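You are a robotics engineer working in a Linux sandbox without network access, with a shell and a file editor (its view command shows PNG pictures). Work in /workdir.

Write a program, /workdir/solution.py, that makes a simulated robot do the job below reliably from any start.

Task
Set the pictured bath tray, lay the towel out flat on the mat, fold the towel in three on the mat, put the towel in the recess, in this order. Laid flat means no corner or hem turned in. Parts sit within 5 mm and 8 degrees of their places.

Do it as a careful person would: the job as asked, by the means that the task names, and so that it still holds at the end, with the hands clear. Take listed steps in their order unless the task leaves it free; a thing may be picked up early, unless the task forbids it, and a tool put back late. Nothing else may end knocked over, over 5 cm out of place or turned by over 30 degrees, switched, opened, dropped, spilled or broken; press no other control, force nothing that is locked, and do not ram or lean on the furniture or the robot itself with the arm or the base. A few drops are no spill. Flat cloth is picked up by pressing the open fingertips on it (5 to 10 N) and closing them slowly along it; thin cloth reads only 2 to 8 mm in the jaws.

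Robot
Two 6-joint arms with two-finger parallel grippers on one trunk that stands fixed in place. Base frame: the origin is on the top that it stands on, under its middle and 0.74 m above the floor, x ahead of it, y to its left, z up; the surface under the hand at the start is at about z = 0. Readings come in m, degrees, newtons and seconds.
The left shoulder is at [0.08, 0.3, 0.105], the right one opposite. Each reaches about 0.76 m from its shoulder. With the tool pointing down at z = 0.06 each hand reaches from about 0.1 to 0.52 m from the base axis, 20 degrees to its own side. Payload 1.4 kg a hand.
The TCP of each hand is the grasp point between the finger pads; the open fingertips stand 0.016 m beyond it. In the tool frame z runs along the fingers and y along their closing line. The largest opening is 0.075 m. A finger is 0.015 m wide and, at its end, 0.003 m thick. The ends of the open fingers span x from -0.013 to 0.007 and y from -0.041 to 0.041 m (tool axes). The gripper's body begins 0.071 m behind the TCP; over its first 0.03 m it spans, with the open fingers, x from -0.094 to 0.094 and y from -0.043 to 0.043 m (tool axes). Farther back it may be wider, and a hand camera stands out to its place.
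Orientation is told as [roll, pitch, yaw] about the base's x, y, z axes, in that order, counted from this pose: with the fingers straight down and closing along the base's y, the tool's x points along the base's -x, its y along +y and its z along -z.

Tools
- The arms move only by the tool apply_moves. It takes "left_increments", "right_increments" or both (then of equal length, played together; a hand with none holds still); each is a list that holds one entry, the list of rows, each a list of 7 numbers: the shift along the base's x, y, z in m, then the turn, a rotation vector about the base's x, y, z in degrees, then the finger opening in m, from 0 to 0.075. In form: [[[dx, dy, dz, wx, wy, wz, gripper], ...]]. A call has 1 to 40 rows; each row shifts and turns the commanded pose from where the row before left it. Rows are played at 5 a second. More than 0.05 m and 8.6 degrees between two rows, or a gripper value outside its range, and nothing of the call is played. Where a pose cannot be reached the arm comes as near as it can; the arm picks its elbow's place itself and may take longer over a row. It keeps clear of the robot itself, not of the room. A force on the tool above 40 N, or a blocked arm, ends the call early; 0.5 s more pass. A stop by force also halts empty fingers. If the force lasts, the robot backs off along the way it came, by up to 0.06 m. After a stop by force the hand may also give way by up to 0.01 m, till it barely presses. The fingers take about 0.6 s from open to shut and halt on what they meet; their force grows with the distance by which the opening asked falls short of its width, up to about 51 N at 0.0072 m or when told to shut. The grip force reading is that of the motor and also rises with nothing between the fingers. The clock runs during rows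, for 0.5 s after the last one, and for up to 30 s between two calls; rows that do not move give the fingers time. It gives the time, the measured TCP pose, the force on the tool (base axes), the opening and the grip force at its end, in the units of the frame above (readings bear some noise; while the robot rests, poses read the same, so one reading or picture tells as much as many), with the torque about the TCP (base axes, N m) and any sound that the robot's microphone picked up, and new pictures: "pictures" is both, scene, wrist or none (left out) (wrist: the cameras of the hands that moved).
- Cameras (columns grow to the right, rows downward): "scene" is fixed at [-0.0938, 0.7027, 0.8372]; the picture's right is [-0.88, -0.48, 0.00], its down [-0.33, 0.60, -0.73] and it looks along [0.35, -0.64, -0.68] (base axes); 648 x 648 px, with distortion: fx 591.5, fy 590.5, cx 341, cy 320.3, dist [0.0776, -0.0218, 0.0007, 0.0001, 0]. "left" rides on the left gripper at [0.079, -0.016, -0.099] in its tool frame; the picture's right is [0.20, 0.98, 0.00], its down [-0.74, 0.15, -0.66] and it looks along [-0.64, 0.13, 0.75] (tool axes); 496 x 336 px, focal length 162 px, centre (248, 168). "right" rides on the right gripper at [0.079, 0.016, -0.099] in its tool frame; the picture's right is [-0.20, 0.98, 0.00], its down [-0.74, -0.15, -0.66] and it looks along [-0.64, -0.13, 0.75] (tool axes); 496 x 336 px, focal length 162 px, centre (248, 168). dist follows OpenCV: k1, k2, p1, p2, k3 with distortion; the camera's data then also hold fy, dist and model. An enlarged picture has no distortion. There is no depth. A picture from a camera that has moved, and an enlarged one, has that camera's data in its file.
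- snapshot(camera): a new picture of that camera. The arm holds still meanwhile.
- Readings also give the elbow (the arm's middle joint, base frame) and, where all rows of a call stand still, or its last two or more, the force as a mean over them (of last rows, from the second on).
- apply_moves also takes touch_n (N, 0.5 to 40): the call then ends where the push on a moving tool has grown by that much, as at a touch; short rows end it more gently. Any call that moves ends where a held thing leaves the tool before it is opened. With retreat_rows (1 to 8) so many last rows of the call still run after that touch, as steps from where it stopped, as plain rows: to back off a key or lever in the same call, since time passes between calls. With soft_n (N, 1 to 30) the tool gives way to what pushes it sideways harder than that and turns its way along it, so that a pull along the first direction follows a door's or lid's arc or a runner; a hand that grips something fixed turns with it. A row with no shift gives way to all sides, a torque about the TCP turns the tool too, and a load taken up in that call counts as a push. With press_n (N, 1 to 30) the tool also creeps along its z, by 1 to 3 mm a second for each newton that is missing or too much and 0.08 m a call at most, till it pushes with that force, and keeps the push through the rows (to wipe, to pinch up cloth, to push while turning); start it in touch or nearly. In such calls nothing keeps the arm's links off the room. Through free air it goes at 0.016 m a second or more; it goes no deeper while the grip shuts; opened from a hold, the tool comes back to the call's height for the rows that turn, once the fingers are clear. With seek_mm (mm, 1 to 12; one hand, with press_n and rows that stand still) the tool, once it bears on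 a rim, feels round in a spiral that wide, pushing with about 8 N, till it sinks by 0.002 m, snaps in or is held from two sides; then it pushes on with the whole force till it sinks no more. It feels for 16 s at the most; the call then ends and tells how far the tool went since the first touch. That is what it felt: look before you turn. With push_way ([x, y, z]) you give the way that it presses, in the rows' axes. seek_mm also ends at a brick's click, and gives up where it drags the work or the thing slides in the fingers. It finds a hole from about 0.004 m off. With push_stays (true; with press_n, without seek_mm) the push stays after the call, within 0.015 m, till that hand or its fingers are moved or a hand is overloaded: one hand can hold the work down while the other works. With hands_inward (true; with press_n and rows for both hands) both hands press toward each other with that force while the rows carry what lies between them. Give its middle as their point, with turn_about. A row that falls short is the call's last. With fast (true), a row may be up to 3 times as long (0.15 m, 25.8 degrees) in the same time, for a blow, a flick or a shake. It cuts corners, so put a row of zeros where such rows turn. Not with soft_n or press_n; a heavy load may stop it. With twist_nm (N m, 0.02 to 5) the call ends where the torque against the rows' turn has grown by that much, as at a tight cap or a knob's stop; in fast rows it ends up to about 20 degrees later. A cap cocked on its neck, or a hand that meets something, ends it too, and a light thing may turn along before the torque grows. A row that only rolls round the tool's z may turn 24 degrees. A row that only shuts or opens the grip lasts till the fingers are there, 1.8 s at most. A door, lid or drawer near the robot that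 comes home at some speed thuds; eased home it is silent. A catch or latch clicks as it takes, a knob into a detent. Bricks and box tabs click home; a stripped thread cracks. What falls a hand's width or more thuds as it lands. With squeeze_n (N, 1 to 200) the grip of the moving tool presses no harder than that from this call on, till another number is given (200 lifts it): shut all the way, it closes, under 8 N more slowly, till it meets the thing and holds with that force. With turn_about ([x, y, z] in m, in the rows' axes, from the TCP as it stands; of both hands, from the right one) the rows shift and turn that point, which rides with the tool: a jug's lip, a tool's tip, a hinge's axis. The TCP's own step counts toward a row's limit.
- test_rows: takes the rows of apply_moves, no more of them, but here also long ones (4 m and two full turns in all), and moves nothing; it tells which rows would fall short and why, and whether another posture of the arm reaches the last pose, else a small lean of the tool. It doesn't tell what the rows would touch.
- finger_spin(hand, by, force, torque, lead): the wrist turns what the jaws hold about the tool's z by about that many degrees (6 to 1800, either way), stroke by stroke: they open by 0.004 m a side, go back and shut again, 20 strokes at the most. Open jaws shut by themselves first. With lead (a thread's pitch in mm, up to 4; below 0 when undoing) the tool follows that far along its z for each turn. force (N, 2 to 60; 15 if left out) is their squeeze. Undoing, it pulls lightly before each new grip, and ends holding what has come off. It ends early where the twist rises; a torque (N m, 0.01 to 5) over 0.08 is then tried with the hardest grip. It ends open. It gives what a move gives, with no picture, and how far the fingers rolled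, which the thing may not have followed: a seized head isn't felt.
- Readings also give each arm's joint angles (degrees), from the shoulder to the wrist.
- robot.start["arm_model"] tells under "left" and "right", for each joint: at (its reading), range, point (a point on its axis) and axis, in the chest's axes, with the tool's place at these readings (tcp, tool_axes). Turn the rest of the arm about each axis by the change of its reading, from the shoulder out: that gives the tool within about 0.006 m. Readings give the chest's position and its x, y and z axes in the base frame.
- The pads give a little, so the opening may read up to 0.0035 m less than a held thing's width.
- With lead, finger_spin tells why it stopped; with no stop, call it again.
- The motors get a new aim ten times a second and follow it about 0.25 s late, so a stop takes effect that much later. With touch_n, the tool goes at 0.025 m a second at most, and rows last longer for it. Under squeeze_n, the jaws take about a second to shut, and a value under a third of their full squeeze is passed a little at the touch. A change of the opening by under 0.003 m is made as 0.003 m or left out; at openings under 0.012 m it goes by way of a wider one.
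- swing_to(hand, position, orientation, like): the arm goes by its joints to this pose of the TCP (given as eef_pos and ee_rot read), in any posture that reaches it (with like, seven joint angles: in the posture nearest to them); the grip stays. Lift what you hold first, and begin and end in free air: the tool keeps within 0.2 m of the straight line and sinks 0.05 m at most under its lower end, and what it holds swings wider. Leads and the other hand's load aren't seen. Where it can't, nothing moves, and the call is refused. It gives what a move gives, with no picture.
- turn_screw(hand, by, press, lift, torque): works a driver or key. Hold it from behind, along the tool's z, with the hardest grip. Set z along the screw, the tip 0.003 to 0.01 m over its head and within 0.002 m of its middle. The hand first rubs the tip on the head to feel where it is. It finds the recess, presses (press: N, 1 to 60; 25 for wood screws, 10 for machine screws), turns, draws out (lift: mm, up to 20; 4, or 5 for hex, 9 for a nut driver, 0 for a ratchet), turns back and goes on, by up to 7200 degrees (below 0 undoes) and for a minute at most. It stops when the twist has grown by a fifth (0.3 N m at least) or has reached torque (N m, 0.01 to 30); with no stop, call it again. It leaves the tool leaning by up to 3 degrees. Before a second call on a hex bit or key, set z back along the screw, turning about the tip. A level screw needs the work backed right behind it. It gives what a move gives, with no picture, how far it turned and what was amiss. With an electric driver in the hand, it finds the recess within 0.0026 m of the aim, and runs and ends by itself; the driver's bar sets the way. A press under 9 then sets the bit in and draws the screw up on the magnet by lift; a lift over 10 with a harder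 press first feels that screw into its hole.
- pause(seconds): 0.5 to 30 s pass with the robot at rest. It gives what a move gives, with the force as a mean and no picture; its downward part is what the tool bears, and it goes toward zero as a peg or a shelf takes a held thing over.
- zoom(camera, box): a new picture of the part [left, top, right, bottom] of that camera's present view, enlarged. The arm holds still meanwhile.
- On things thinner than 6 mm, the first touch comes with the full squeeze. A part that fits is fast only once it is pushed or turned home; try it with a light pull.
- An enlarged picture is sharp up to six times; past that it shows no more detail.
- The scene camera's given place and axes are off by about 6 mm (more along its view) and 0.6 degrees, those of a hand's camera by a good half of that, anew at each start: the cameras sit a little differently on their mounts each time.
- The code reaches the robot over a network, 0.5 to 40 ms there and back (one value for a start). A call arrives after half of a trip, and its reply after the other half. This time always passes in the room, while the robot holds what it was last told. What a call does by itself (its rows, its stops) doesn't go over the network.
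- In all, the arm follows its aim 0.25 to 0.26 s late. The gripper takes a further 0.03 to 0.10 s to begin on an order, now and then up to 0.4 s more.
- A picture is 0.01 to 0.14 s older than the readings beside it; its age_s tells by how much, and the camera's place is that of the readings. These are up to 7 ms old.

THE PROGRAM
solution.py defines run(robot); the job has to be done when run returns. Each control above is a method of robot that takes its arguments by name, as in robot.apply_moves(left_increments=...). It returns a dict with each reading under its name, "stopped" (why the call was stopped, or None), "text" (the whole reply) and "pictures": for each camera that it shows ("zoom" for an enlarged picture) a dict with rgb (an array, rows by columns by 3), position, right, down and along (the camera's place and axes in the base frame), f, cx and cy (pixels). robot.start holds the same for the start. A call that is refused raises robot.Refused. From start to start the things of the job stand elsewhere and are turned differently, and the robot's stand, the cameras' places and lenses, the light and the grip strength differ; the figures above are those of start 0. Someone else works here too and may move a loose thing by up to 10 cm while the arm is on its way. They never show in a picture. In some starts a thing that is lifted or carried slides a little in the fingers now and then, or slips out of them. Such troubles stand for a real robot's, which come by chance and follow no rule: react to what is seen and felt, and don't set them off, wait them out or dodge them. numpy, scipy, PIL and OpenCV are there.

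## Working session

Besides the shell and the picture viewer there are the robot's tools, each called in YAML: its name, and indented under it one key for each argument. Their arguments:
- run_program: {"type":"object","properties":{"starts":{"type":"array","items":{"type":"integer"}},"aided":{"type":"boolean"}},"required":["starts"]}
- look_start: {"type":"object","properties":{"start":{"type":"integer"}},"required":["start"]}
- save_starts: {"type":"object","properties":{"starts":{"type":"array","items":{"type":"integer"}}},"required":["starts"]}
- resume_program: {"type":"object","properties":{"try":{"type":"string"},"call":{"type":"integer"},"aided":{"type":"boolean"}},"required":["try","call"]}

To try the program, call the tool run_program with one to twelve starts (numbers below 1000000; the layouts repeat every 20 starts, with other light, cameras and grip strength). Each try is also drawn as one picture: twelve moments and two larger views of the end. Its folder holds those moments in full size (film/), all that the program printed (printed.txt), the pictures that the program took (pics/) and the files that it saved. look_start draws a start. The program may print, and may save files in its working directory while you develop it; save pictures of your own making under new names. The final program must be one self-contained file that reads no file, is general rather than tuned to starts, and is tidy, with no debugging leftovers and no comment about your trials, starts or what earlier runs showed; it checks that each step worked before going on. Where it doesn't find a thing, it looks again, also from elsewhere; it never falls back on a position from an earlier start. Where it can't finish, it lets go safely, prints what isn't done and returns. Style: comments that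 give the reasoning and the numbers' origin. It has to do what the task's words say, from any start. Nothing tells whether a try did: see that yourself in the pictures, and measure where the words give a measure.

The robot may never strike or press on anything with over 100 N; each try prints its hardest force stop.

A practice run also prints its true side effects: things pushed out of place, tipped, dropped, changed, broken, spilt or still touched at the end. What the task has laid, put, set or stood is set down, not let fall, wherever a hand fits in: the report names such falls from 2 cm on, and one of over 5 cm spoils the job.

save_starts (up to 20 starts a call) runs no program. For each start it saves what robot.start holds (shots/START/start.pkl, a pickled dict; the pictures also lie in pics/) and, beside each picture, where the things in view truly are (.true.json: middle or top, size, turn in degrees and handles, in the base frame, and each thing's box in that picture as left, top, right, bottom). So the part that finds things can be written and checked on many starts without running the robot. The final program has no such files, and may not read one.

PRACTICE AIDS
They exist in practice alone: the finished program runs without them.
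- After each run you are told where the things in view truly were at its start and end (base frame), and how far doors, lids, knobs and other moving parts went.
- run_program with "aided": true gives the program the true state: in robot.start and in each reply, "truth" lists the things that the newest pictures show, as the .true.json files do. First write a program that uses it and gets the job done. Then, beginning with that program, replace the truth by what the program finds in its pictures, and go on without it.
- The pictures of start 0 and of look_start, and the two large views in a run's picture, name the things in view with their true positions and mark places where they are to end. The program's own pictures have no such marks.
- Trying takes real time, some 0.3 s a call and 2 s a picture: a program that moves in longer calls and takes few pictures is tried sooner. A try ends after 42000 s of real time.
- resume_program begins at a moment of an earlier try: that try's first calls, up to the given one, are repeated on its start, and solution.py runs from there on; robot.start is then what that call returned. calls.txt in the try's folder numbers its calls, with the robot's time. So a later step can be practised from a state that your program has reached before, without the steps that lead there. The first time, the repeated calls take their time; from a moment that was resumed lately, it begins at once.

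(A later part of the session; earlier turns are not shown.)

```bash
cd /workdir; cat src/b_vision.py
```

```text
# ---------------------------------------------------------------- pictures

BALL = np.array([unit(way) for way in itertools.product((-1, 0, 1), repeat=3) if any(way)])


class View:
    """A picture with the pose of its camera and a mask of what the own hand hides."""

    def __init__(self, picture, frame, casts=None):
        """`casts` collects the table's hue as this camera has shown it so far."""
        self.frame = frame
        self.rgb = np.asarray(picture["rgb"])
        self.size = np.array(self.rgb.shape[1::-1])
        self.focal = np.array([picture["f"], picture.get("fy", picture["f"])])
        self.centre = np.array([picture["cx"], picture["cy"]])
        self.dist = picture.get("dist")
        self.smooth = cv2.GaussianBlur(self.rgb.astype(np.float32), (0, 0), 0.7)
        self.white = self.find_white([] if casts is None else casts)
        self.hidden = np.zeros(self.rgb.shape[:2], np.float32)
        self.fitted = False  # whether tray or mat have confirmed the pose
        self.maps = {}

    def find_white(self, casts):
        """The table's colour: its hue is the commonest bright and nearly grey one, and stays
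        with the camera; its brightness follows each picture's exposure."""
        pixels = self.smooth[::3, ::3].reshape(-1, 3)
        pixels = pixels[(pixels.max(axis=1) < 245) & (pixels[:, 1] > 110)]
        hues = tint(pixels, np.ones(3))[:, :2]
        counts, reds, blues = np.histogram2d(*hues.T, (30, 34), ((-0.1, 0.2), (-0.32, 0.02)), weights=pixels[:, 1] ** 3)
        red, blue = np.unravel_index(ndimage.gaussian_filter(counts, 1.2).argmax(), counts.shape)
        if counts.any() and len(casts) < 7:
            casts.append([reds[red] + 0.005, blues[blue] + 0.005])
        red, blue = np.median(casts, axis=0) if casts else (0.04, -0.14)
        table = pixels[np.linalg.norm(hues - [red, blue], axis=1) < 0.04, 1]
        green = np.clip(np.percentile(table, 65), 150, 220) if len(table) > 200 else 178.0
        return (green + 6) * np.exp([red, 0, blue]) - 6

    def at(self, frame):
        other = copy.copy(self)
        other.frame = frame
        return other

    @property
    def eye(self):
        return self.frame[:3, 3]

    def depth(self, points):
        return (np.asarray(points) - self.eye) @ self.frame[:3, 2]

    def project(self, points):
        local = (np.asarray(points) - self.eye) @ self.frame[:3, :3]
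        flat = local[..., :2] / np.maximum(local[..., 2:], 1e-3)
        if self.dist is not None:  # the tangential terms are below a tenth of a pixel
            square = np.minimum(np.sum(flat * flat, axis=-1, keepdims=True), 1.5)
            flat = flat * (1 + square * (self.dist[0] + square * (self.dist[1] + square * self.dist[4])))
        return flat * self.focal + self.centre

    def on_plane(self, pixels, z):
        """Where the pixels' rays meet a level plane (for cameras without distortion)."""
        flat = (np.asarray(pixels, float) - self.centre) / self.focal
        rays = np.concatenate([flat, np.ones_like(flat[..., :1])], axis=-1) @ self.frame[:3, :3].T
        return self.eye + rays * (z - self.eye[2]) / np.minimum(rays[..., 2:], -1e-3)

    def sample(self, pixels, image=None):
        image = self.smooth if image is None else image
        grid = np.clip(pixels - 0.5, -9, 9999).astype(np.float32).reshape(-1, pixels.shape[-2], 2)
        values = cv2.remap(image, grid, None, cv2.INTER_LINEAR, borderMode=cv2.BORDER_REPLICATE)
        return values.reshape(pixels.shape[:-1] + image.shape[2:])

    def shows(self, pixels):
        inside = ((pixels > 1) & (pixels < self.size - 1)).all(axis=-1)
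        return inside & (self.sample(pixels, self.hidden) < 0.1)

    def hide(self, points, rim=0.002):
        """Mask a convex solid, with a rim for the error of its place."""
        if self.depth(points).min() > 0.005:
            hull = cv2.convexHull(np.clip(self.project(points) - 0.5, -9999, 9999).round().astype(np.int32))
            cv2.fillConvexPoly(self.hidden, hull, 1.0)
            thickness = 2 * rim * self.focal[0] / self.depth(points).mean()
            cv2.polylines(self.hidden, [hull], True, 1.0, max(1, round(thickness)))

    def hide_balls(self, balls):
        for *centre, radius in balls:
            if self.depth(centre) > 1.3 * radius:
                self.hide(centre + radius * BALL)

    def tint(self, pixels):
        return tint(self.sample(pixels), self.white)

    def looks(self, likeness):
        """How much each pixel looks like a material."""
        if likeness not in self.maps:
            self.maps[likeness] = likeness(tint(self.smooth, self.white)).astype(np.float32)
        return self.maps[likeness]

    def without(self, solids):
        """A copy in which these convex solids are masked too."""
        other = copy.copy(self)
        other.hidden = self.hidden.copy()
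        for points in solids:
            other.hide(points)
        return other

    def telling(self, pixels):
        """Where the colour says something: not hidden, not burnt out, and not as dark as a motor."""
        colours = self.sample(pixels)
        return self.shows(pixels) & (colours.max(axis=-1) < 250) & (colours[..., 1] > 0.3 * self.white[1])


def tint(rgb, white):
    """Log red/green, log blue/green and log brightness against the table's colour; then the raw green.

    The first two hardly change in shadow or with the camera's colour cast."""
    red, green, blue = np.moveaxis(np.log((rgb + 6.0) / (white + 6.0)), -1, 0)
    return np.stack([red - green, blue - green, green, rgb[..., 1]], axis=-1)


def above(value, limit, softness):
    return np.clip((value - limit) / (2 * softness) + 0.5, 0, 1)


def warmth(t):
    return t[..., 0] - t[..., 1]


def blueness(t):
    """Log blue/green, less the yellowness that shadows have here."""
    return t[..., 1] - 0.1 * np.minimum(t[..., 2], 0)


# How much a tint looks like each material, from 0 to 1. The limits lie between the tints that
# these materials and their usual backgrounds have in light and in shade.

def like_wood(t):
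    return above(warmth(t), 0.35, 0.12) * above(t[..., 0], 0.0, 0.05)


def like_mat(t):
    return above(-t[..., 0], 0.17, 0.06) * above(-t[..., 1], -0.16, 0.05)


def like_towel(t):
    return above(t[..., 1], 0.17, 0.06) * above(t[..., 1] - t[..., 0], 0.26, 0.08)


def like_lit_towel(t):
    """For where the towel may lie on the strip under the robot, which is as blue but darker."""
    return like_towel(t) * above(t[..., 2], -0.42, 0.1)


def like_teal(t):
    return above(-t[..., 0], 0.42, 0.12) * above(t[..., 1] - 0.4 * t[..., 0], 0.05, 0.08)


def like_green(t):
    return above(-t[..., 0], 0.3, 0.08) * above(-t[..., 1] + 0.3 * t[..., 0], 0.02, 0.07)


def like_purple(t):
    return above(t[..., 0], 0.12, 0.06) * above(t[..., 1], 0.18, 0.1)


def like_card(t):
    return above(t[..., 0], 0.11, 0.04) * above(-t[..., 1], 0.25, 0.08) * above(-t[..., 2], 0.2, 0.15)


def like_soap(t):
    yellow = above(-blueness(t), 0.11, 0.05) * above(t[..., 2] - t[..., 1], -0.6, 0.2)
    burnt_out = above(t[..., 3], 243, 7)
    return np.maximum(yellow, burnt_out) * above(t[..., 0], -0.2, 0.05) * above(-t[..., 0] - 0.25 * t[..., 1], -0.06, 0.03)


def like_slate(t):
    cool = blueness(t) - t[..., 0]
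    grey_blue = above(cool, 0.09, 0.04) * above(-blueness(t), -0.24, 0.04) * above(t[..., 0], -0.3, 0.06)
    return np.maximum(grey_blue, like_black(t))


def like_black(t):
    return above(-t[..., 2], 1.0, 0.3) * above(-abs(t[..., 0]), -0.25, 0.08) * above(-t[..., 1], -0.2, 0.08)


def like_pale(t):
    return above(-np.hypot(t[..., 0], blueness(t)), -0.14, 0.05) * above(t[..., 2], -0.9, 0.25)


def like_clutter(t):
    """Any colour but those of the grey table and of the blue strip that the robot stands on."""
    strip = np.hypot(t[..., 0] + 0.15, blueness(t) - 0.28)
    return above(np.minimum(np.hypot(t[..., 0], blueness(t)), strip), 0.2, 0.04)


def table_grid(x_range, y_range, step):
    """Points on the table; the first index runs along x, the second along y."""
    x, y = np.meshgrid(np.arange(*x_range, step), np.arange(*y_range, step), indexing="ij")
    return np.stack([x, y, np.zeros_like(x)], axis=-1)


# ---------------------------------------------------------------- fitting models to edges

# A kind of edge is a function of the tints inside and outside it. It gives how well they fit,
# and whether the picture gets brighter (1), darker (-1) or changes in any way (0) going outward.

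def wood_ends(inner, outer):
    return (warmth(inner) > 0.2) & (warmth(inner) > warmth(outer) + 0.13), 0


def wood_darkens(inner, outer):
    return warmth(inner) > 0.2, -1


def hollow_ends(inner, outer):
    return (warmth(inner) > 0.15) & (warmth(outer) > 0.15), 1


def mat_ends(inner, outer):
    return (inner[..., 0] < -0.12) & (outer[..., 0] > inner[..., 0] + 0.06), 0


@functools.cache
def material_ends(likeness):
    def kind(inner, outer):
        inside = likeness(inner)
        return 0.25 + 0.3 * inside + 0.45 * np.maximum(inside - likeness(outer), 0), 0
    return kind


def find_edges(view, pixels, normals, kinds, reach):
    """For each sample, the offset along its normal to the best edge within its reach (or NaN)."""
    span = math.ceil(reach.max()) + 2
    steps = np.arange(-span, span + 0.1, 0.5)
    line = pixels[:, None] + steps[None, :, None] * normals[:, None]
    along = normals[:, None, ::-1] * [1, -1]
    colours = sum(view.sample(line + k * along) for k in (-1, 0, 1)) / 3
    steps = steps[4:-4]
    change, tints = colours[:, 5:-3] - colours[:, 3:-5], tint(colours, view.white)
    slope, fitting = np.linalg.norm(change, axis=2), np.zeros(change.shape[:2])
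    for kind in set(kinds):
        rows = kinds == kind
        fitting[rows], sign = kind(tints[rows, :-8], tints[rows, 8:])
        if sign:
            slope[rows] = sign * change[rows].sum(axis=2) / math.sqrt(3)
    fitting *= (slope >= np.roll(slope, 1, axis=1)) & (slope >= np.roll(slope, -1, axis=1))
    fitting *= view.shows(line[:, 4:-4]) & (abs(steps) < reach[:, None])
    # Grain grows with the root of the brightness; beyond 3 times the grain, nearness counts more.
    strength = slope / np.sqrt(colours[:, 4:-4].mean(axis=2) + 10)
    score = np.minimum(strength, 2.4 + 0.2 * strength) * np.exp(-0.7 * (steps / reach[:, None]) ** 2) * fitting
    rows, best = np.arange(len(pixels)), np.clip(score.argmax(axis=1), 1, len(steps) - 2)
    before, peak, after = slope[rows, best - 1], slope[rows, best], slope[rows, best + 1]
    offsets = steps[best] + 0.25 * (before - after) / np.minimum(before - 2 * peak + after, -1e-6)
    return np.where(score[rows, best] > 0.5, offsets, np.nan)


def slopes_of(function, x):
    value = function(x)
    return value, np.stack([(function(x + 1e-6 * e) - value) / 1e-6 for e in np.eye(len(x))], axis=-1)


def fit_edges(model, prior, start=None, doubt=1.0):
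    """Fit unknowns x (mean zero, covariance `prior`) so that a model's edges lie on the pictures'.

    model(x) yields (view, pixels_of, normals, kinds, pixels per metre) for each picture.
    The search narrows round by round from `doubt` times the prior's spread. Returns x, its
    covariance and the number of samples in view and of those that found their edge."""
    x = np.zeros(len(prior)) if start is None else start.copy()
    pull, covariance, count, found = np.linalg.inv(prior), prior, 0, 0
    for share in (1.0, 0.6, 0.3, 0.1, 0.0):
        parts, count = [], 0
        for view, pixels_of, normals, kinds, scale in model(x):
            pixels, slopes = slopes_of(pixels_of, x)
            keep = view.shows(pixels) if len(pixels) else np.zeros(0, bool)
            if not keep.any():
                continue
            slopes = np.einsum("ni,nij->nj", normals, slopes)[keep]
            # Edges are good to a quarter of a pixel and the models to a quarter of a millimetre.
            noise = np.hypot(0.25, 0.00025 * scale[keep])
            spread = doubt * share * np.sqrt(np.einsum("ni,ij,nj->n", slopes, prior, slopes))
            reach = np.minimum(2.5 * spread + 1 + 3.5 * noise, 30)
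            offsets = find_edges(view, pixels[keep], normals[keep], kinds[keep], reach)
            good = np.isfinite(offsets)
            parts.append(np.column_stack([offsets, noise, reach, slopes])[good])
            count += keep.sum()
        data = np.vstack(parts) if parts else np.zeros((0, 3 + len(x)))
        offsets, noise, reach, slopes = data[:, 0], data[:, 1], data[:, 2], data[:, 3:]
        step = np.zeros(len(x))
        for tolerance in (1.0, 0.5, 0.3, 0.2, 0.15, 0.15):
            misses = offsets - slopes @ step
            # Neighbouring samples err together, so each counts as a ninth of a measurement.
            weights = 1 / (1 + (misses / np.maximum(noise, tolerance * reach)) ** 2) / (3 * noise) ** 2
            covariance = np.linalg.inv(pull + slopes.T @ (weights[:, None] * slopes))
            step = covariance @ (slopes.T @ (weights * offsets) - pull @ x)
        x = x + step
        found = int(np.sum(abs(offsets - slopes @ step) < 2.5 * noise))
    return x, covariance, int(count), found


def outward(view, points, tangents):
    """Outward picture normals of an outline that runs anticlockwise seen from above."""
    along = view.project(points + 1e-4 * tangents) - view.project(points)
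    along /= np.linalg.norm(along, axis=1, keepdims=True) + 1e-12
    return along[:, ::-1] * [-1, 1]


# ---------------------------------------------------------------- tray and mat

# The tray in its own frame: x along its length toward the mouthwash hole, y toward the recess.
# Outer sizes are the product's; the hollows were measured in enlarged pictures.
TRAY_HALF = np.array([0.175, 0.125])
TRAY_TOP = 0.024
ROW_Y = -0.072
HOLE_X = {"mouthwash": 0.1365, "lotion": 0.0743, "bath oil": 0.012, "tub": -0.0582}
POCKET_X, POCKET_HALF = -0.135, np.array([0.027, 0.0382])
RECESS_Y, RECESS_HALF, RECESS_FLOOR = 0.049, np.array([0.1667, 0.0677]), 0.006
WALL_X = 0.41  # the wall behind the tray
# The corners of the instruction card, which leans back behind the tray's far end.
CARD = np.vstack([box_corners((0.18, 0.29), (-0.16, 0.23), (0,)), box_corners((0.287,), (-0.16, 0.23), (0.275,))])
MAT_HALF = 0.185


def rectangle(centre, half, z, step, trim):
    """Points and tangents along a rectangle, anticlockwise, leaving out its rounded corners."""
    corners = np.asarray(centre) + np.asarray(half) * [[-1, -1], [1, -1], [1, 1], [-1, 1]]
    rows = []
    for a, b in zip(corners, np.roll(corners, -1, axis=0)):
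        way = unit(b - a)
        rows += [[*(a + s * way), z, *way, 0] for s in np.arange(trim, norm(b - a) - trim, step)]
    return np.array(rows)


def circle(centre, radius, z, count):
    turn = np.linspace(0, 2 * math.pi, count, endpoint=False)
    cos, sin = np.cos(turn), np.sin(turn)
    return np.column_stack([centre[0] + radius * cos, centre[1] + radius * sin, z + 0 * cos, -sin, cos, 0 * cos])


# The hollows have a 2 mm chamfer; its lower edge is the one that shows.
TRAY_RIM = rectangle((0, 0), TRAY_HALF, TRAY_TOP - 0.0004, 0.006, 0.008)
TRAY_HOLLOWS = np.vstack(
    [rectangle((0, RECESS_Y), RECESS_HALF, TRAY_TOP - 0.002, 0.006, 0.008),
     rectangle((POCKET_X, ROW_Y), POCKET_HALF, TRAY_TOP - 0.002, 0.004, 0.004)]
    + [circle((x, ROW_Y), 0.0216 if name == "tub" else 0.0163, TRAY_TOP - 0.002, 20)
       for name, x in HOLE_X.items()])
MAT_RIM = rectangle((0, 0), (MAT_HALF, MAT_HALF), 0.0, 0.006, 0.016)


def inside_rectangle(points, place, half):
    """Distance inside (positive) a rectangle at place = (x, y, yaw)."""
    local = apply(inverse(flat_pose(*place)), points)
    return np.min(half - abs(local[..., :2]), axis=-1)


def card_clearance(points, tray):
    """Rough distance to the instruction card."""
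    x, y, z = np.moveaxis(apply(inverse(tray), points), -1, 0)
    gaps = np.stack([0.93 * (0.18 + 0.39 * z - x), abs(y - 0.035) - 0.195, z - 0.275], axis=-1)
    return solid_distance(gaps)


class Survey:
    """A Kalman filter over both arms' errors and the places of tray and mat.

    Every hand picture that shows some of their edges improves it, and gets its own exact pose."""

    # What the arm model leaves unexplained in one picture, and how far the tray may creep.
    PICTURE_NOISE = np.r_[[0.0009] * 3, [0.17 * DEG] * 3, 0.0002, 0.0002, 0.03 * DEG, [1e-5] * 3]

    def __init__(self, arms, tray, mat):
        self.arms = arms
        self.places = np.r_[tray, mat]
        # The scene camera's 6 mm and 0.6 degrees make about 2 cm on the table.
        sigma = np.r_[Arm.ERROR_SIGMA, Arm.ERROR_SIGMA, [0.02, 0.02, 3 * DEG] * 2]
        self.covariance = np.diag(sigma ** 2)

    @property
    def tray(self):
        return flat_pose(*self.places[:3])

    @property
    def mat(self):
        return flat_pose(*self.places[3:])

    def doubt_tray(self):
        """Forget how exactly the tray's place was known."""
        self.covariance[-6:-3, -6:-3] += np.diag([0.03, 0.03, 8 * DEG]) ** 2

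    def locate(self, view, arm, q):
        """The camera's pose as fitted to tray and mat, and whether the fit is sound."""
        count = len(Arm.ERROR_SIGMA)
        slopes = np.zeros((12, len(self.covariance)))
        first = self.arms.index(arm) * count
        slopes[:6, first:first + count] = arm.camera_slopes(q)
        slopes[6:, -6:] = np.eye(6)
        prior = slopes @ self.covariance @ slopes.T + np.diag(self.PICTURE_NOISE ** 2)
        vague = np.sqrt(np.diag(prior)[[0, 1, 2, 6, 7, 9, 10]].max()) > 0.03 or self.spread(view, prior) > 5
        start = self.fit_areas(view, prior) if vague else None
        doubt = min(1.0, 3 / max(self.spread(view, prior), 1e-6)) if vague else 1.0
        x, covariance, seen, found = fit_edges(lambda x: [self.edges(view, x)], prior, start, doubt)
        pull = np.linalg.inv(prior)
        # 45 is far out for a chi-square of 12 degrees of freedom.
        if found < 25 or found < 0.35 * seen or x @ pull @ x > 45:
            return view.frame, False
        gain = self.covariance @ slopes.T @ pull
        change = gain @ x
        self.covariance = self.covariance - gain @ (prior - covariance) @ gain.T
        for k, each in enumerate(self.arms):
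            each.error = each.error + change[k * count:(k + 1) * count]
        # Hand back the pose as measured against the tray's filtered place.
        fitted = flat_pose(*(self.places[:3] + x[6:9]))
        self.places = self.places + change[-6:]
        return self.tray @ inverse(fitted) @ nudged(view.frame, x[:6]), True

    def spread(self, view, prior):
        """How far off the expected edges may be, in pixels of a whole picture."""
        _, pixels_of, normals, _, _ = self.edges(view, np.zeros(12))
        pixels, slopes = slopes_of(pixels_of, np.zeros(12))
        keep = view.shows(pixels) if len(pixels) else []
        slopes = np.einsum("ni,nij->nj", normals, slopes)[keep]
        if not len(slopes):
            return 0.0
        spreads = np.sqrt(np.einsum("ni,ij,nj->n", slopes, prior, slopes))
        return float(np.percentile(spreads, 80)) * min(1.0, 170 / view.focal[0])

    def edges(self, view, x):
        seen = view.at(nudged(view.frame, x[:6]))
        tray, mat = flat_pose(*(self.places[:3] + x[6:9])), flat_pose(*(self.places[3:] + x[9:]))
        samples = np.vstack([TRAY_RIM, TRAY_HOLLOWS, MAT_RIM])
        on_mat = (np.arange(len(samples)) >= len(samples) - len(MAT_RIM))[:, None]
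        points = np.where(on_mat, apply(mat, samples[:, :3]), apply(tray, samples[:, :3]))
        tangents = np.where(on_mat, samples[:, 3:] @ mat[:3, :3].T, samples[:, 3:] @ tray[:3, :3].T)
        sight = seen.eye - points
        facing = np.sum(np.cross(tangents, UP) * sight, axis=1) > 0
        kinds = np.where(on_mat[:, 0], mat_ends, hollow_ends)
        kinds[:len(TRAY_RIM)] = np.where(facing[:len(TRAY_RIM)], wood_darkens, wood_ends)
        # The tray hides the mat's rim behind it, and the card stands on a part of it.
        grazing = points + sight * (TRAY_TOP + 0.003) / np.maximum(sight[:, 2:], 1e-3)
        covered = inside_rectangle(grazing, self.places[:3] + x[6:9], TRAY_HALF) > -0.002
        covered |= card_clearance(points, tray) < 0.004
        keep = (seen.depth(points) > 0.02) & ~(on_mat[:, 0] & covered)
        local, on_mat = samples[keep, :3], on_mat[keep]

        def pixels_of(x):
            placed = np.where(on_mat, apply(flat_pose(*(self.places[3:] + x[9:])), local),
                              apply(flat_pose(*(self.places[:3] + x[6:9])), local))
            return view.at(nudged(view.frame, x[:6])).project(placed)

        normals = outward(seen, points[keep], tangents[keep])
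        return view, pixels_of, normals, kinds[keep], view.focal[0] / seen.depth(points[keep])

    def fit_areas(self, view, prior):
        """A first fit, from afar: lay the tray on the wooden pixels and the mat on the green ones."""
        pixels = np.stack(np.meshgrid(*[np.arange(3.0, n, 6) for n in view.size]), axis=-1).reshape(-1, 2)
        colours = view.tint(pixels)
        ground = view.on_plane(pixels, 0.0)
        keep = view.telling(pixels) & (like_towel(colours) < 0.5)
        keep &= np.linalg.norm(ground - view.eye, axis=1) < 0.8
        pixels, colours = pixels[keep], colours[keep]
        labels = np.r_[like_wood(colours), like_mat(colours)]
        x, pull = np.zeros(12), np.linalg.inv(prior)

        def depths(x):
            seen = view.at(nudged(view.frame, x[:6]))
            tray = [inside_rectangle(seen.on_plane(pixels, z), self.places[:3] + x[6:9], TRAY_HALF)
                    for z in (0.0, TRAY_TOP)]
            mat = inside_rectangle(seen.on_plane(pixels, 0.0), self.places[3:] + x[9:], MAT_HALF)
            return np.r_[np.maximum(*tray), np.where(tray[1] > 0, np.minimum(mat, -tray[1]), mat)]

        for blur in (0.015, 0.015, 0.012, 0.01, 0.008, 0.006, 0.005, 0.004, 0.003, 0.003):
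            depth, slopes = slopes_of(depths, x)
            share = 0.5 + 0.5 * np.tanh(depth / blur / 2)
            slopes = slopes * (share * (1 - share) / blur)[:, None]
            x = x + np.linalg.solve(pull + slopes.T @ slopes, slopes.T @ (labels - share) - pull @ x)
        return x


def find_rectangle(views, likeness, half, z):
    """(x, y, yaw) of the rectangle of this colour within reach, or None; hidden parts do no harm."""
    step = 0.005
    grid = table_grid((0.0, 0.7), (-0.75, 0.75), step)
    votes, voters = 0.0, 1e-6
    for view in views:
        pixels = view.project(grid + z * UP)
        voting = view.telling(pixels) & (view.depth(grid) > 0.02)
        votes, voters = votes + voting * likeness(view.tint(pixels)), voters + voting
    mask = np.minimum(2 * votes / voters, 1).astype(np.float32)
    reach = step * math.ceil((norm(half) + 0.04) / step)
    patch = table_grid((-reach, reach + step / 2), (-reach, reach + step / 2), step)
    best = (0.4 * 4 * half[0] * half[1] / step ** 2, None)  # at least 40 % of it must show
    for yaw in np.radians(np.arange(-90, 90, 3) if half[0] != half[1] else np.arange(-45, 45, 3)):
        depth = inside_rectangle(patch, (0, 0, yaw), half)
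        kernel = np.where(depth > 0, 1.0, -1.0 * (depth > -0.03)).astype(np.float32)
        score = cv2.filter2D(mask, -1, kernel, borderType=cv2.BORDER_CONSTANT)
        cell = np.unravel_index(score.argmax(), score.shape)
        if score[cell] > best[0]:
            best = (score[cell], np.r_[grid[cell][:2], yaw])
    return best[1]
```

```bash
cd /workdir; cat src/c_motion.py
```

```text
# ---------------------------------------------------------------- keeping clear

class Room:
    """What the arms must keep clear of."""

    def __init__(self, survey):
        self.survey = survey
        self.things = {}  # the tray's parts by name, as far as they have been found
        self.strangers = np.zeros((0, 4))  # balls round whatever else stands about

    def clearance(self, balls, but=()):
        """The least gap between the balls and the room, leaving out the things named."""
        points, tray = balls[:, :3], self.survey.tray
        local = apply(inverse(tray), points)
        # The scene camera's post rises between the arms.
        gaps = [card_clearance(points, tray), WALL_X - local[:, 0],
                np.hypot(np.maximum(points[:, 0] - 0.05, 0), points[:, 1]) - 0.05]
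        if "table" not in but:
            gaps.append(points[:, 2])
        if "tray" not in but:
            gaps.append(solid_distance(abs(local) - np.r_[TRAY_HALF, TRAY_TOP]))
        least = (np.min(gaps, axis=0) - balls[:, 3]).min()
        low = balls[points[:, 2] - balls[:, 3] < 0.14]
        if len(low):
            reach = low[:, :3].min(axis=0) - 0.11, low[:, :3].max(axis=0) + 0.11
            for name, thing in self.things.items():
                if name not in but and (thing.middle > reach[0]).all() and (thing.middle < reach[1]).all():
                    least = min(least, (thing.distance(low[:, :3]) - low[:, 3]).min())
            strangers = self.strangers[((self.strangers[:, :3] > reach[0]) & (self.strangers[:, :3] < reach[1])).all(axis=1)]
            if len(strangers):
                least = min(least, ball_gaps(low, strangers).min())
        return float(least)

    def note_strangers(self, views, spots):
        """Put balls round whatever else stands on these spots: what looks colourful from every side.

        White caps and labels pass for table, so a tall thing is taken to be as tall as a bottle."""
        tray = self.survey.tray
        known = [thing.corners() for thing in self.things.values()]
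        known += [apply(tray, box_corners(*np.outer(TRAY_HALF, (-1, 1)), (0, TRAY_TOP))), apply(tray, CARD)]
        views = [view.without(known) for view in views]
        spots = spots[inside_rectangle(spots, self.survey.places[:3], TRAY_HALF) < -0.01]
        for z, heights in ((0.01, [0.008]), (0.05, [0.03, 0.055, 0.078])):
            points, colourful, witnesses = spots + z * UP, True, 0
            old = self.strangers[np.isin(self.strangers[:, 2], heights)]
            for view in views:
                pixels = view.project(points)
                behind = apply(inverse(tray), view.on_plane(pixels, 0.0))
                shown = view.shows(pixels) & (view.depth(points) > 0.03) & (behind[:, 0] < WALL_X - 0.02)
                colourful = colourful & (~shown | (view.sample(pixels, view.looks(like_clutter)) > 0.3))
                witnesses = witnesses + shown
            # What was noted earlier stays only where these pictures don't show the place.
            stale = cdist(old[:, :2], points[witnesses >= 2, :2]).min(axis=1, initial=1) < 0.005
            points = points[colourful & (witnesses >= 2) & (card_clearance(points, tray) > 0.02)]
            for thing in self.things.values():
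                points = points[thing.distance(points) > 0.012]
                stale |= thing.distance(old[:, :3] * [1, 1, 0]) < 0.012
            cells, counts = np.unique(np.round(points[:, :2] / 0.012), axis=0, return_counts=True)
            balls = [[*(0.012 * cell), height, 0.013] for cell in cells[counts > 2] for height in heights]
            self.strangers = np.vstack([self.strangers[~np.isin(self.strangers[:, 2], heights)], old[~stale], *balls])


# ---------------------------------------------------------------- moving and looking

def paced(curves, step=0.035, turn=5.5 * DEG):
    """Paths of equal length along curves {arm: share -> posture}, easing in and out.

    The default steps leave room under a row's limits (0.05 m, 8.6 degrees) for the joints' lag."""
    def posture(curve, share):
        q = curve(share)
        if q is None:
            raise Trouble("a pose on the way is out of reach")
        return q

    shares, costs = np.linspace(0, 1, 13), np.full(12, 1e-6)
    for arm, curve in curves.items():
        tools = [arm.chain(posture(curve, share))[0] for share in shares]
        costs = np.maximum(costs, [max(norm(b[:3, 3] - a[:3, 3]) / step, norm(rotvec(b[:3, :3] @ a[:3, :3].T)) / turn)
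                                   for a, b in zip(tools, tools[1:])])
    count = math.ceil(costs.sum() + (1.5 if costs.sum() > 0.3 else 0))
    rows = np.arange(count) + 0.5
    speeds = np.minimum(1, np.minimum(rows / 1.2, (count - rows) / 1.8))
    shares = np.interp(np.cumsum(speeds) / speeds.sum(), np.r_[0, np.cumsum(costs)] / costs.sum(), shares)
    return {arm: [posture(curve, share) for share in shares] for arm, curve in curves.items()}


def straight(arm, goal, start=None):
    """The curve that takes the hand along a straight line."""
    start = arm.hand() if start is None else start
    return lambda share: arm.solve(between(start, goal, share), margin=0.0)


def tips_at(place, axes):
    """The pose with the middle of the fingertips at this place."""
    return pose(place - TIP * axes[:, 2], axes)


def tips_of(tool):
    return apply(tool, [0, 0, TIP])


def leaning(arm, tool):
    """The posture for a pose, with the fingers leant about their tips as little as reach needs:
    outward when far or high, inward when close to the arm's foot."""
    tips = tips_of(tool)

    def leant(angle):
        q = arm.solve(tips_at(tips, rot(angle * level(arm.bearing(tips) - 90 * DEG)) @ tool[:3, :3]))
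        return q if q is not None and arm.own_gap(q) > 0 else None

    angles = np.radians(sorted(range(-48, 84, 6), key=abs))
    enough = next((angle for angle in angles if leant(angle) is not None), None)
    if enough is None:
        return None
    for step in np.sign(enough) * np.radians([3, 1.5, 0.75, 0.4, 0.2]) if enough else ():
        if leant(enough - step) is not None:
            enough -= step
    return leant(enough)


def through(arm, poses):
    """The curve on which the fingertips go straight from each pose to the next."""
    def posture(share):
        k = min(int(share * (len(poses) - 1)), len(poses) - 2)
        part, (a, b) = share * (len(poses) - 1) - k, poses[k:k + 2]
        return leaning(arm, tips_at(tips_of(a) + part * (tips_of(b) - tips_of(a)), between(a, b, part)[:3, :3]))
    return posture


def by_joints(start, goal):
    return lambda share: start + share * (goal - start)


class Rig:
    """Both arms with their cameras, and what is known of the room."""

    def __init__(self, robot):
        self.robot = robot
        self.arms = self.left, self.right = [Arm(name, robot.start) for name in ("left", "right")]
        self.survey = self.room = None
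        self.casts = {arm: [] for arm in self.arms}
        self.lookouts = {arm: self.list_lookouts(arm) for arm in self.arms}

    def other(self, arm):
        return self.left if arm is self.right else self.right

    def play(self, paths, grips=None, rest=0, **options):
        """Run paths {arm: postures}, with openings {arm: one a row}; returns why it stopped, or None."""
        grips = {arm: list((grips or {}).get(arm, [arm.grip])) for arm in paths}
        count = max(len(rows) for rows in [*paths.values(), *grips.values()]) + rest
        commands = {arm: arm.aims(path) for arm, path in paths.items()}
        for arm in paths:
            commands[arm] += commands[arm][-1:] * (count + 1 - len(commands[arm]))
            grips[arm] += grips[arm][-1:] * (count - len(grips[arm]))
        row = 0
        while row < count:  # halve the rows that reversing joints have made too long
            steps = np.array([arm.rows(commands[arm][row:row + 2], [0])[0] for arm in paths])
            if max(np.linalg.norm(steps[:, :3], axis=1) / 0.049) < 1 > max(np.linalg.norm(steps[:, 3:6], axis=1) / 8.4):
                row += 1
                continue
            for arm in paths:
                commands[arm].insert(row + 1, (commands[arm][row] + commands[arm][row + 1]) / 2)
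                grips[arm].insert(row, grips[arm][row])
            count += 1
        for first in range(0, count, 40):
            rows = {arm: arm.rows(commands[arm][first:first + 41], grips[arm][first:first + 40]) for arm in paths}
            before = {arm: arm.q for arm in paths}
            reply = self.robot.apply_moves(
                **{arm.name + "_increments": [np.array(rows[arm]).tolist()] for arm in paths}, **options)
            for arm in self.arms:
                arm.read(reply)
            # The guard against self-collision cuts rows short without stopping the call.
            short = any(float(way) > 0.003 for way in re.findall(r"short by ([\d.]+) m", reply["text"]))
            stopped = reply["stopped"] or ("cut short by the robot's guard" if short else None)
            for arm in paths:
                arm.grip = rows[arm][-1][6]
                arm.margin = min(arm.margin + 0.005 * short, 0.015)
                arm.anchor(before[arm], None if stopped or "press_n" in options else commands[arm][first:first + 41])
            if stopped:
                return stopped
        return None

    def move(self, paths, grips=None, rest=0, **options):
        """As `play`, for moves that nothing should stop."""
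        stopped = self.play(paths, grips, rest, **options)
        if stopped:
            raise Trouble(f"a move was {stopped}")

    def set_grip(self, widths, rest=0, **options):
        self.move({arm: [] for arm in widths}, {arm: [width] for arm, width in widths.items()}, rest, **options)

    def slide(self, goals, step=0.035, rest=0):
        """Take the hands {arm: pose} there along straight lines."""
        self.move(paced({arm: straight(arm, goal) for arm, goal in goals.items()}, step), rest=rest)

    def sweep(self, keys, step=0.03, grips=None, **options):
        """Take the fingertips through poses {arm: [pose, ...]}, leaning the hands as reach needs."""
        self.move(paced({arm: through(arm, [arm.hand(), *poses]) for arm, poses in keys.items()}, step), grips, **options)

    def settle(self, goals, within=0.001):
        """Work off what friction has left of the way to the poses."""
        for _ in range(3):
            off = {arm: arm.solve(goal, margin=0.0) for arm, goal in goals.items()
                   if norm(arm.hand()[:3, 3] - goal[:3, 3]) > within}
            off = {arm: by_joints(arm.q, q) for arm, q in off.items() if q is not None}
            if off:
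                self.move(paced(off), rest=1)

    def gap(self, arm, q, width=None, load=(), beside=None, near=()):
        """The arm's clearance in a posture, also from its own foot and the other arm.

        `load` are points that ride with the tool, `beside` is the other arm's posture, and
        `near` names what fingers and load are meant to come close to."""
        tool, other, links = arm.hand(q), self.other(arm), arm.links_as_balls(q)
        finger = FINGER_SKIN + [0, (arm.width if width is None else width) / 2, 0]
        fingers = as_balls(apply(tool, np.vstack([finger, finger * [1, -1, 1], *load])))
        body = np.vstack([as_balls(apply(tool, BODY_SKIN)), links])
        to_other = ball_gaps(np.vstack([fingers, body]), other.bulk(other.q if beside is None else beside)).min()
        # The guard keeps the arms 10 mm farther apart than their balls do.
        return min(self.room.clearance(fingers, near), self.room.clearance(body), arm.own_gap(q),
                   to_other - 0.01 - arm.margin)

    def route(self, arm, goal, **options):
        """Postures to pass on the way to a goal, and the least clearance on that way."""
        def leaning_back(q, angle):  # raises the hand and draws it in
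            return q - [0, angle * DEG, 0, 0, 0, 0]

        # Near its ends a way cannot be clearer than the ends themselves.
        ends = [self.gap(arm, q, **options) for q in (arm.q, goal)]
        best = (-math.inf, None)
        for up, down in ((0, 0), (0, 12), (12, 0), (15, 15), (30, 30), (45, 45)):
            stops = [arm.q] + [leaning_back(arm.q, up)] * (up > 0) + [leaning_back(goal, down)] * (down > 0) + [goal]
            way = [a + share * (b - a) for a, b in zip(stops, stops[1:])
                   for share in np.linspace(0, 1, 2 + int(abs(b - a).max() / (4 * DEG)))]
            least = min(self.gap(arm, q, **options) for q in way)
            if least > best[0]:
                best = (least, stops)
            if least > min(0.025, min(ends) - 0.003):
                break
        return best[1], best[0] - min(0.0, *ends)

    def travel(self, arm, goal, grip=None, rest=0, **options):
        """Go to a posture through free air."""
        stops, least = self.route(arm, goal, width=max(arm.width, grip or 0), **options)
        if least < -0.003:
            raise Trouble(f"the {arm.name} arm has no clear way")
        path = [q for a, b in zip(stops, stops[1:]) for q in paced({arm: by_joints(a, b)})[arm]]
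        # The fingers wait till the hand has left whatever it stood over.
        self.move({arm: path}, None if grip is None else {arm: [arm.grip] * (len(path) // 2) + [grip] * 3}, rest)

    def travel_together(self, goals, grip=None):
        """Take one or both arms to postures {arm: goal}, at once where that way is clear."""
        if len(goals) == 2:
            paths = paced({arm: by_joints(arm.q, goal) for arm, goal in goals.items()})
            if all(self.gap(arm, q, FULL_OPEN, beside=beside) > 0.015
                   for arm in goals for q, beside in zip(paths[arm], paths[self.other(arm)])):
                return self.move(paths, None if grip is None else {arm: [grip] for arm in goals})
        for arm in sorted(goals, key=lambda arm: -self.route(arm, goals[arm])[1]):
            self.travel(arm, goals[arm], grip)

    def view(self, arm, picture):
        """A hand camera's picture, with both arms masked out."""
        view = View(picture, arm.camera(), self.casts[arm])
        for solid in hand_solids(arm.width):
            view.hide(apply(arm.hand(), solid))
        other = self.other(arm)
        view.hide_balls(np.vstack([other.bulk(other.q), arm.links_as_balls(arm.q)[6:], other.base, arm.base]))
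        return view

    def look(self, arm, covers=()):
        """A picture from where the hand is; if it shows tray or mat, it also feeds the calibration.

        `covers` are convex solids that may hide these, besides the room's things and the towel."""
        picture = self.robot.snapshot(camera=arm.name)["pictures"][arm.name]
        arm.read_pose(camera_pose(picture) @ inverse(arm.mount), arm.q)  # the arm may have crept on
        view = self.view(arm, picture)
        if self.survey:
            clear = view.without([*covers, *(thing.corners() for thing in self.room.things.values())])
            clear.hidden[cv2.dilate(view.looks(like_towel), np.ones((5, 5))) > 0.5] = 1
            view.frame, view.fitted = self.survey.locate(clear, arm, arm.q)
        return view

    def look_closer(self, arm, view, points):
        """An enlargement of the part of the last picture that holds these points."""
        pixels = view.project(points)
        low, high = pixels.min(axis=0), pixels.max(axis=0)
        size = view.size * np.clip(((high - low) / view.size).max(), 1 / 5, 1)
        corner = np.clip((low + high - size) / 2, 0, view.size - size)
        reply = self.robot.zoom(camera=arm.name, box=[int(edge) for edge in (*corner, *(corner + size))])
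        return self.view(arm, reply["pictures"]["zoom"]).at(view.frame)

    @staticmethod
    def list_lookouts(arm):
        """Postures with the hand above everything on the table, and their cameras' poses."""
        grid = itertools.product([0], (-25, -10, 5, 20, 35, 50), (40, 58, 76, 94, 112), (30, 55, 80),
                                 (40, 65, 90, 115, 140), (-110, -75, -40, 0, 40, 75, 110))
        postures = np.radians(list(grid))
        tools = np.array([arm.chain(q)[0] for q in postures])
        cameras = tools @ arm.mount
        keep = (np.minimum(tools[:, 2, 3], cameras[:, 2, 3]) > 0.145) & (cameras[:, 2, 2] < -0.3)
        return postures[keep], cameras[keep]

    def lookout(self, arm, points, distance, elevation, earlier=()):
        """The posture that best shows the points: from about this distance and elevation,
        from other sides than the earlier views, and without a long way to go."""
        postures, cameras = self.lookouts[arm]
        blank = View({"rgb": np.zeros((336, 496, 3)), "f": 162, "cx": 248, "cy": 168}, arm.mount)
        for solid in hand_solids(AJAR):
            blank.hide(solid, 0.008)
        blank = blank.at(np.eye(4))
        options, scores = [], []
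        for swing in arm.bearing(points.mean(axis=0)) + np.radians(np.arange(-60, 61, 15)):
            frames = pose(arm.foot, rot(swing * UP)) @ pose(-arm.foot) @ cameras
            sights = points - frames[:, None, :3, 3]
            ranges = np.linalg.norm(sights, axis=2)
            pixels = blank.project(sights @ frames[:, :3, :3])
            shown = blank.shows(pixels) * above(np.minimum(pixels, blank.size - pixels).min(axis=2), 14, 8)
            worth = shown * np.exp(-((np.arcsin(-sights[..., 2] / ranges) - elevation) / (35 * DEG)) ** 2
                                   - (np.log(ranges / distance) / 0.8) ** 2)
            novelty = 1.0
            for view in earlier:
                old = (points - view.eye) / np.linalg.norm(points - view.eye, axis=1, keepdims=True)
                parallax = np.linalg.norm(sights / ranges[..., None] - old, axis=2)
                novelty = np.where(view.shows(view.project(points)), 0.6 * np.minimum(novelty, parallax / 0.6 + 0.05), novelty)
            options.append(postures + [arm.signs[0] * swing, 0, 0, 0, 0, 0])
            scores.append((worth * novelty).mean(axis=1) * shown.mean(axis=1)
                          * np.exp(-0.12 * abs(options[-1] - arm.q).max(axis=1)))
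        options, scores, other = np.vstack(options), np.concatenate(scores), self.other(arm)
        best = (0.0, None)
        for k in np.argsort(-scores)[:400]:
            if scores[k] <= best[0]:
                break
            if self.gap(arm, options[k], FULL_OPEN) > 0.035:
                rays = points + np.linspace(0.1, 1, 12)[:, None, None] * (arm.camera(options[k])[:3, 3] - points)
                blocked = (card_clearance(rays, self.survey.tray) < 0).any(axis=0)
                arms = np.vstack([other.bulk(other.q), arm.links_as_balls(options[k])[6:]])
                blocked |= (ball_gaps(as_balls(rays.reshape(-1, 3)), arms) < 0.005).reshape(12, len(points), -1).any(axis=(0, 2))
                best = max(best, (scores[k] * (1 - blocked.mean()) ** 3, k), key=lambda entry: entry[0])
        if best[1] is None:
            raise Trouble(f"the {arm.name} arm has no place to look from")
        return options[best[1]]

    def look_at(self, arm, points, distance, elevation, earlier=()):
        self.travel(arm, self.lookout(arm, points, distance, elevation, earlier), AJAR, rest=1)
        return self.look(arm)


# The cameras look down from 0.47 m in these postures (degrees), with the hands above the card.
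OVERVIEW = {"left": (12, -10, 76, 80, 65, 110), "right": (45, -10, 76, 80, 115, -110)}


def find_workplace(rig):
    """Find tray and mat, and calibrate both arms against them."""
    rig.move(paced({arm: by_joints(arm.q, arm.q - np.radians([0, 25, 0, 0, 0, 0])) for arm in rig.arms}))
    views = []
    for outward_turn in (0, 30, 60):
        goals = {arm: np.radians(OVERVIEW[arm.name]) - [outward_turn * DEG, 0, 0, 0, 0, 0] for arm in rig.arms}
        rig.move(paced({arm: by_joints(arm.q, q) for arm, q in goals.items()}), rest=1)
        scene = rig.robot.snapshot(camera="scene")["pictures"]["scene"]
        views += [View(scene, camera_pose(scene))] + [rig.look(arm) for arm in rig.arms]
        tray = find_rectangle(views, like_wood, TRAY_HALF, TRAY_TOP)
        mat = find_rectangle(views, like_mat, np.full(2, MAT_HALF), 0.0)
        if tray is None or mat is None:
            continue
        survey = Survey(rig.arms, tray, mat)
        if any([survey.locate(view.at(arm.camera()), arm, arm.q)[1] for arm, view in zip(rig.arms, views[-2:])]):
            rig.survey, rig.room = survey, Room(survey)
            return
    raise Trouble("tray and mat were not found")


def calibrate(rig, arm, points):
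    """Look at points on tray or mat from three sides in working postures."""
    views = []
    for _ in range(6):
        views.append(rig.look_at(arm, points, 0.22, 55 * DEG, views))
        if sum(view.fitted for view in views) == 3:
            return
    raise Trouble(f"the {arm.name} camera does not recognise tray or mat")
```

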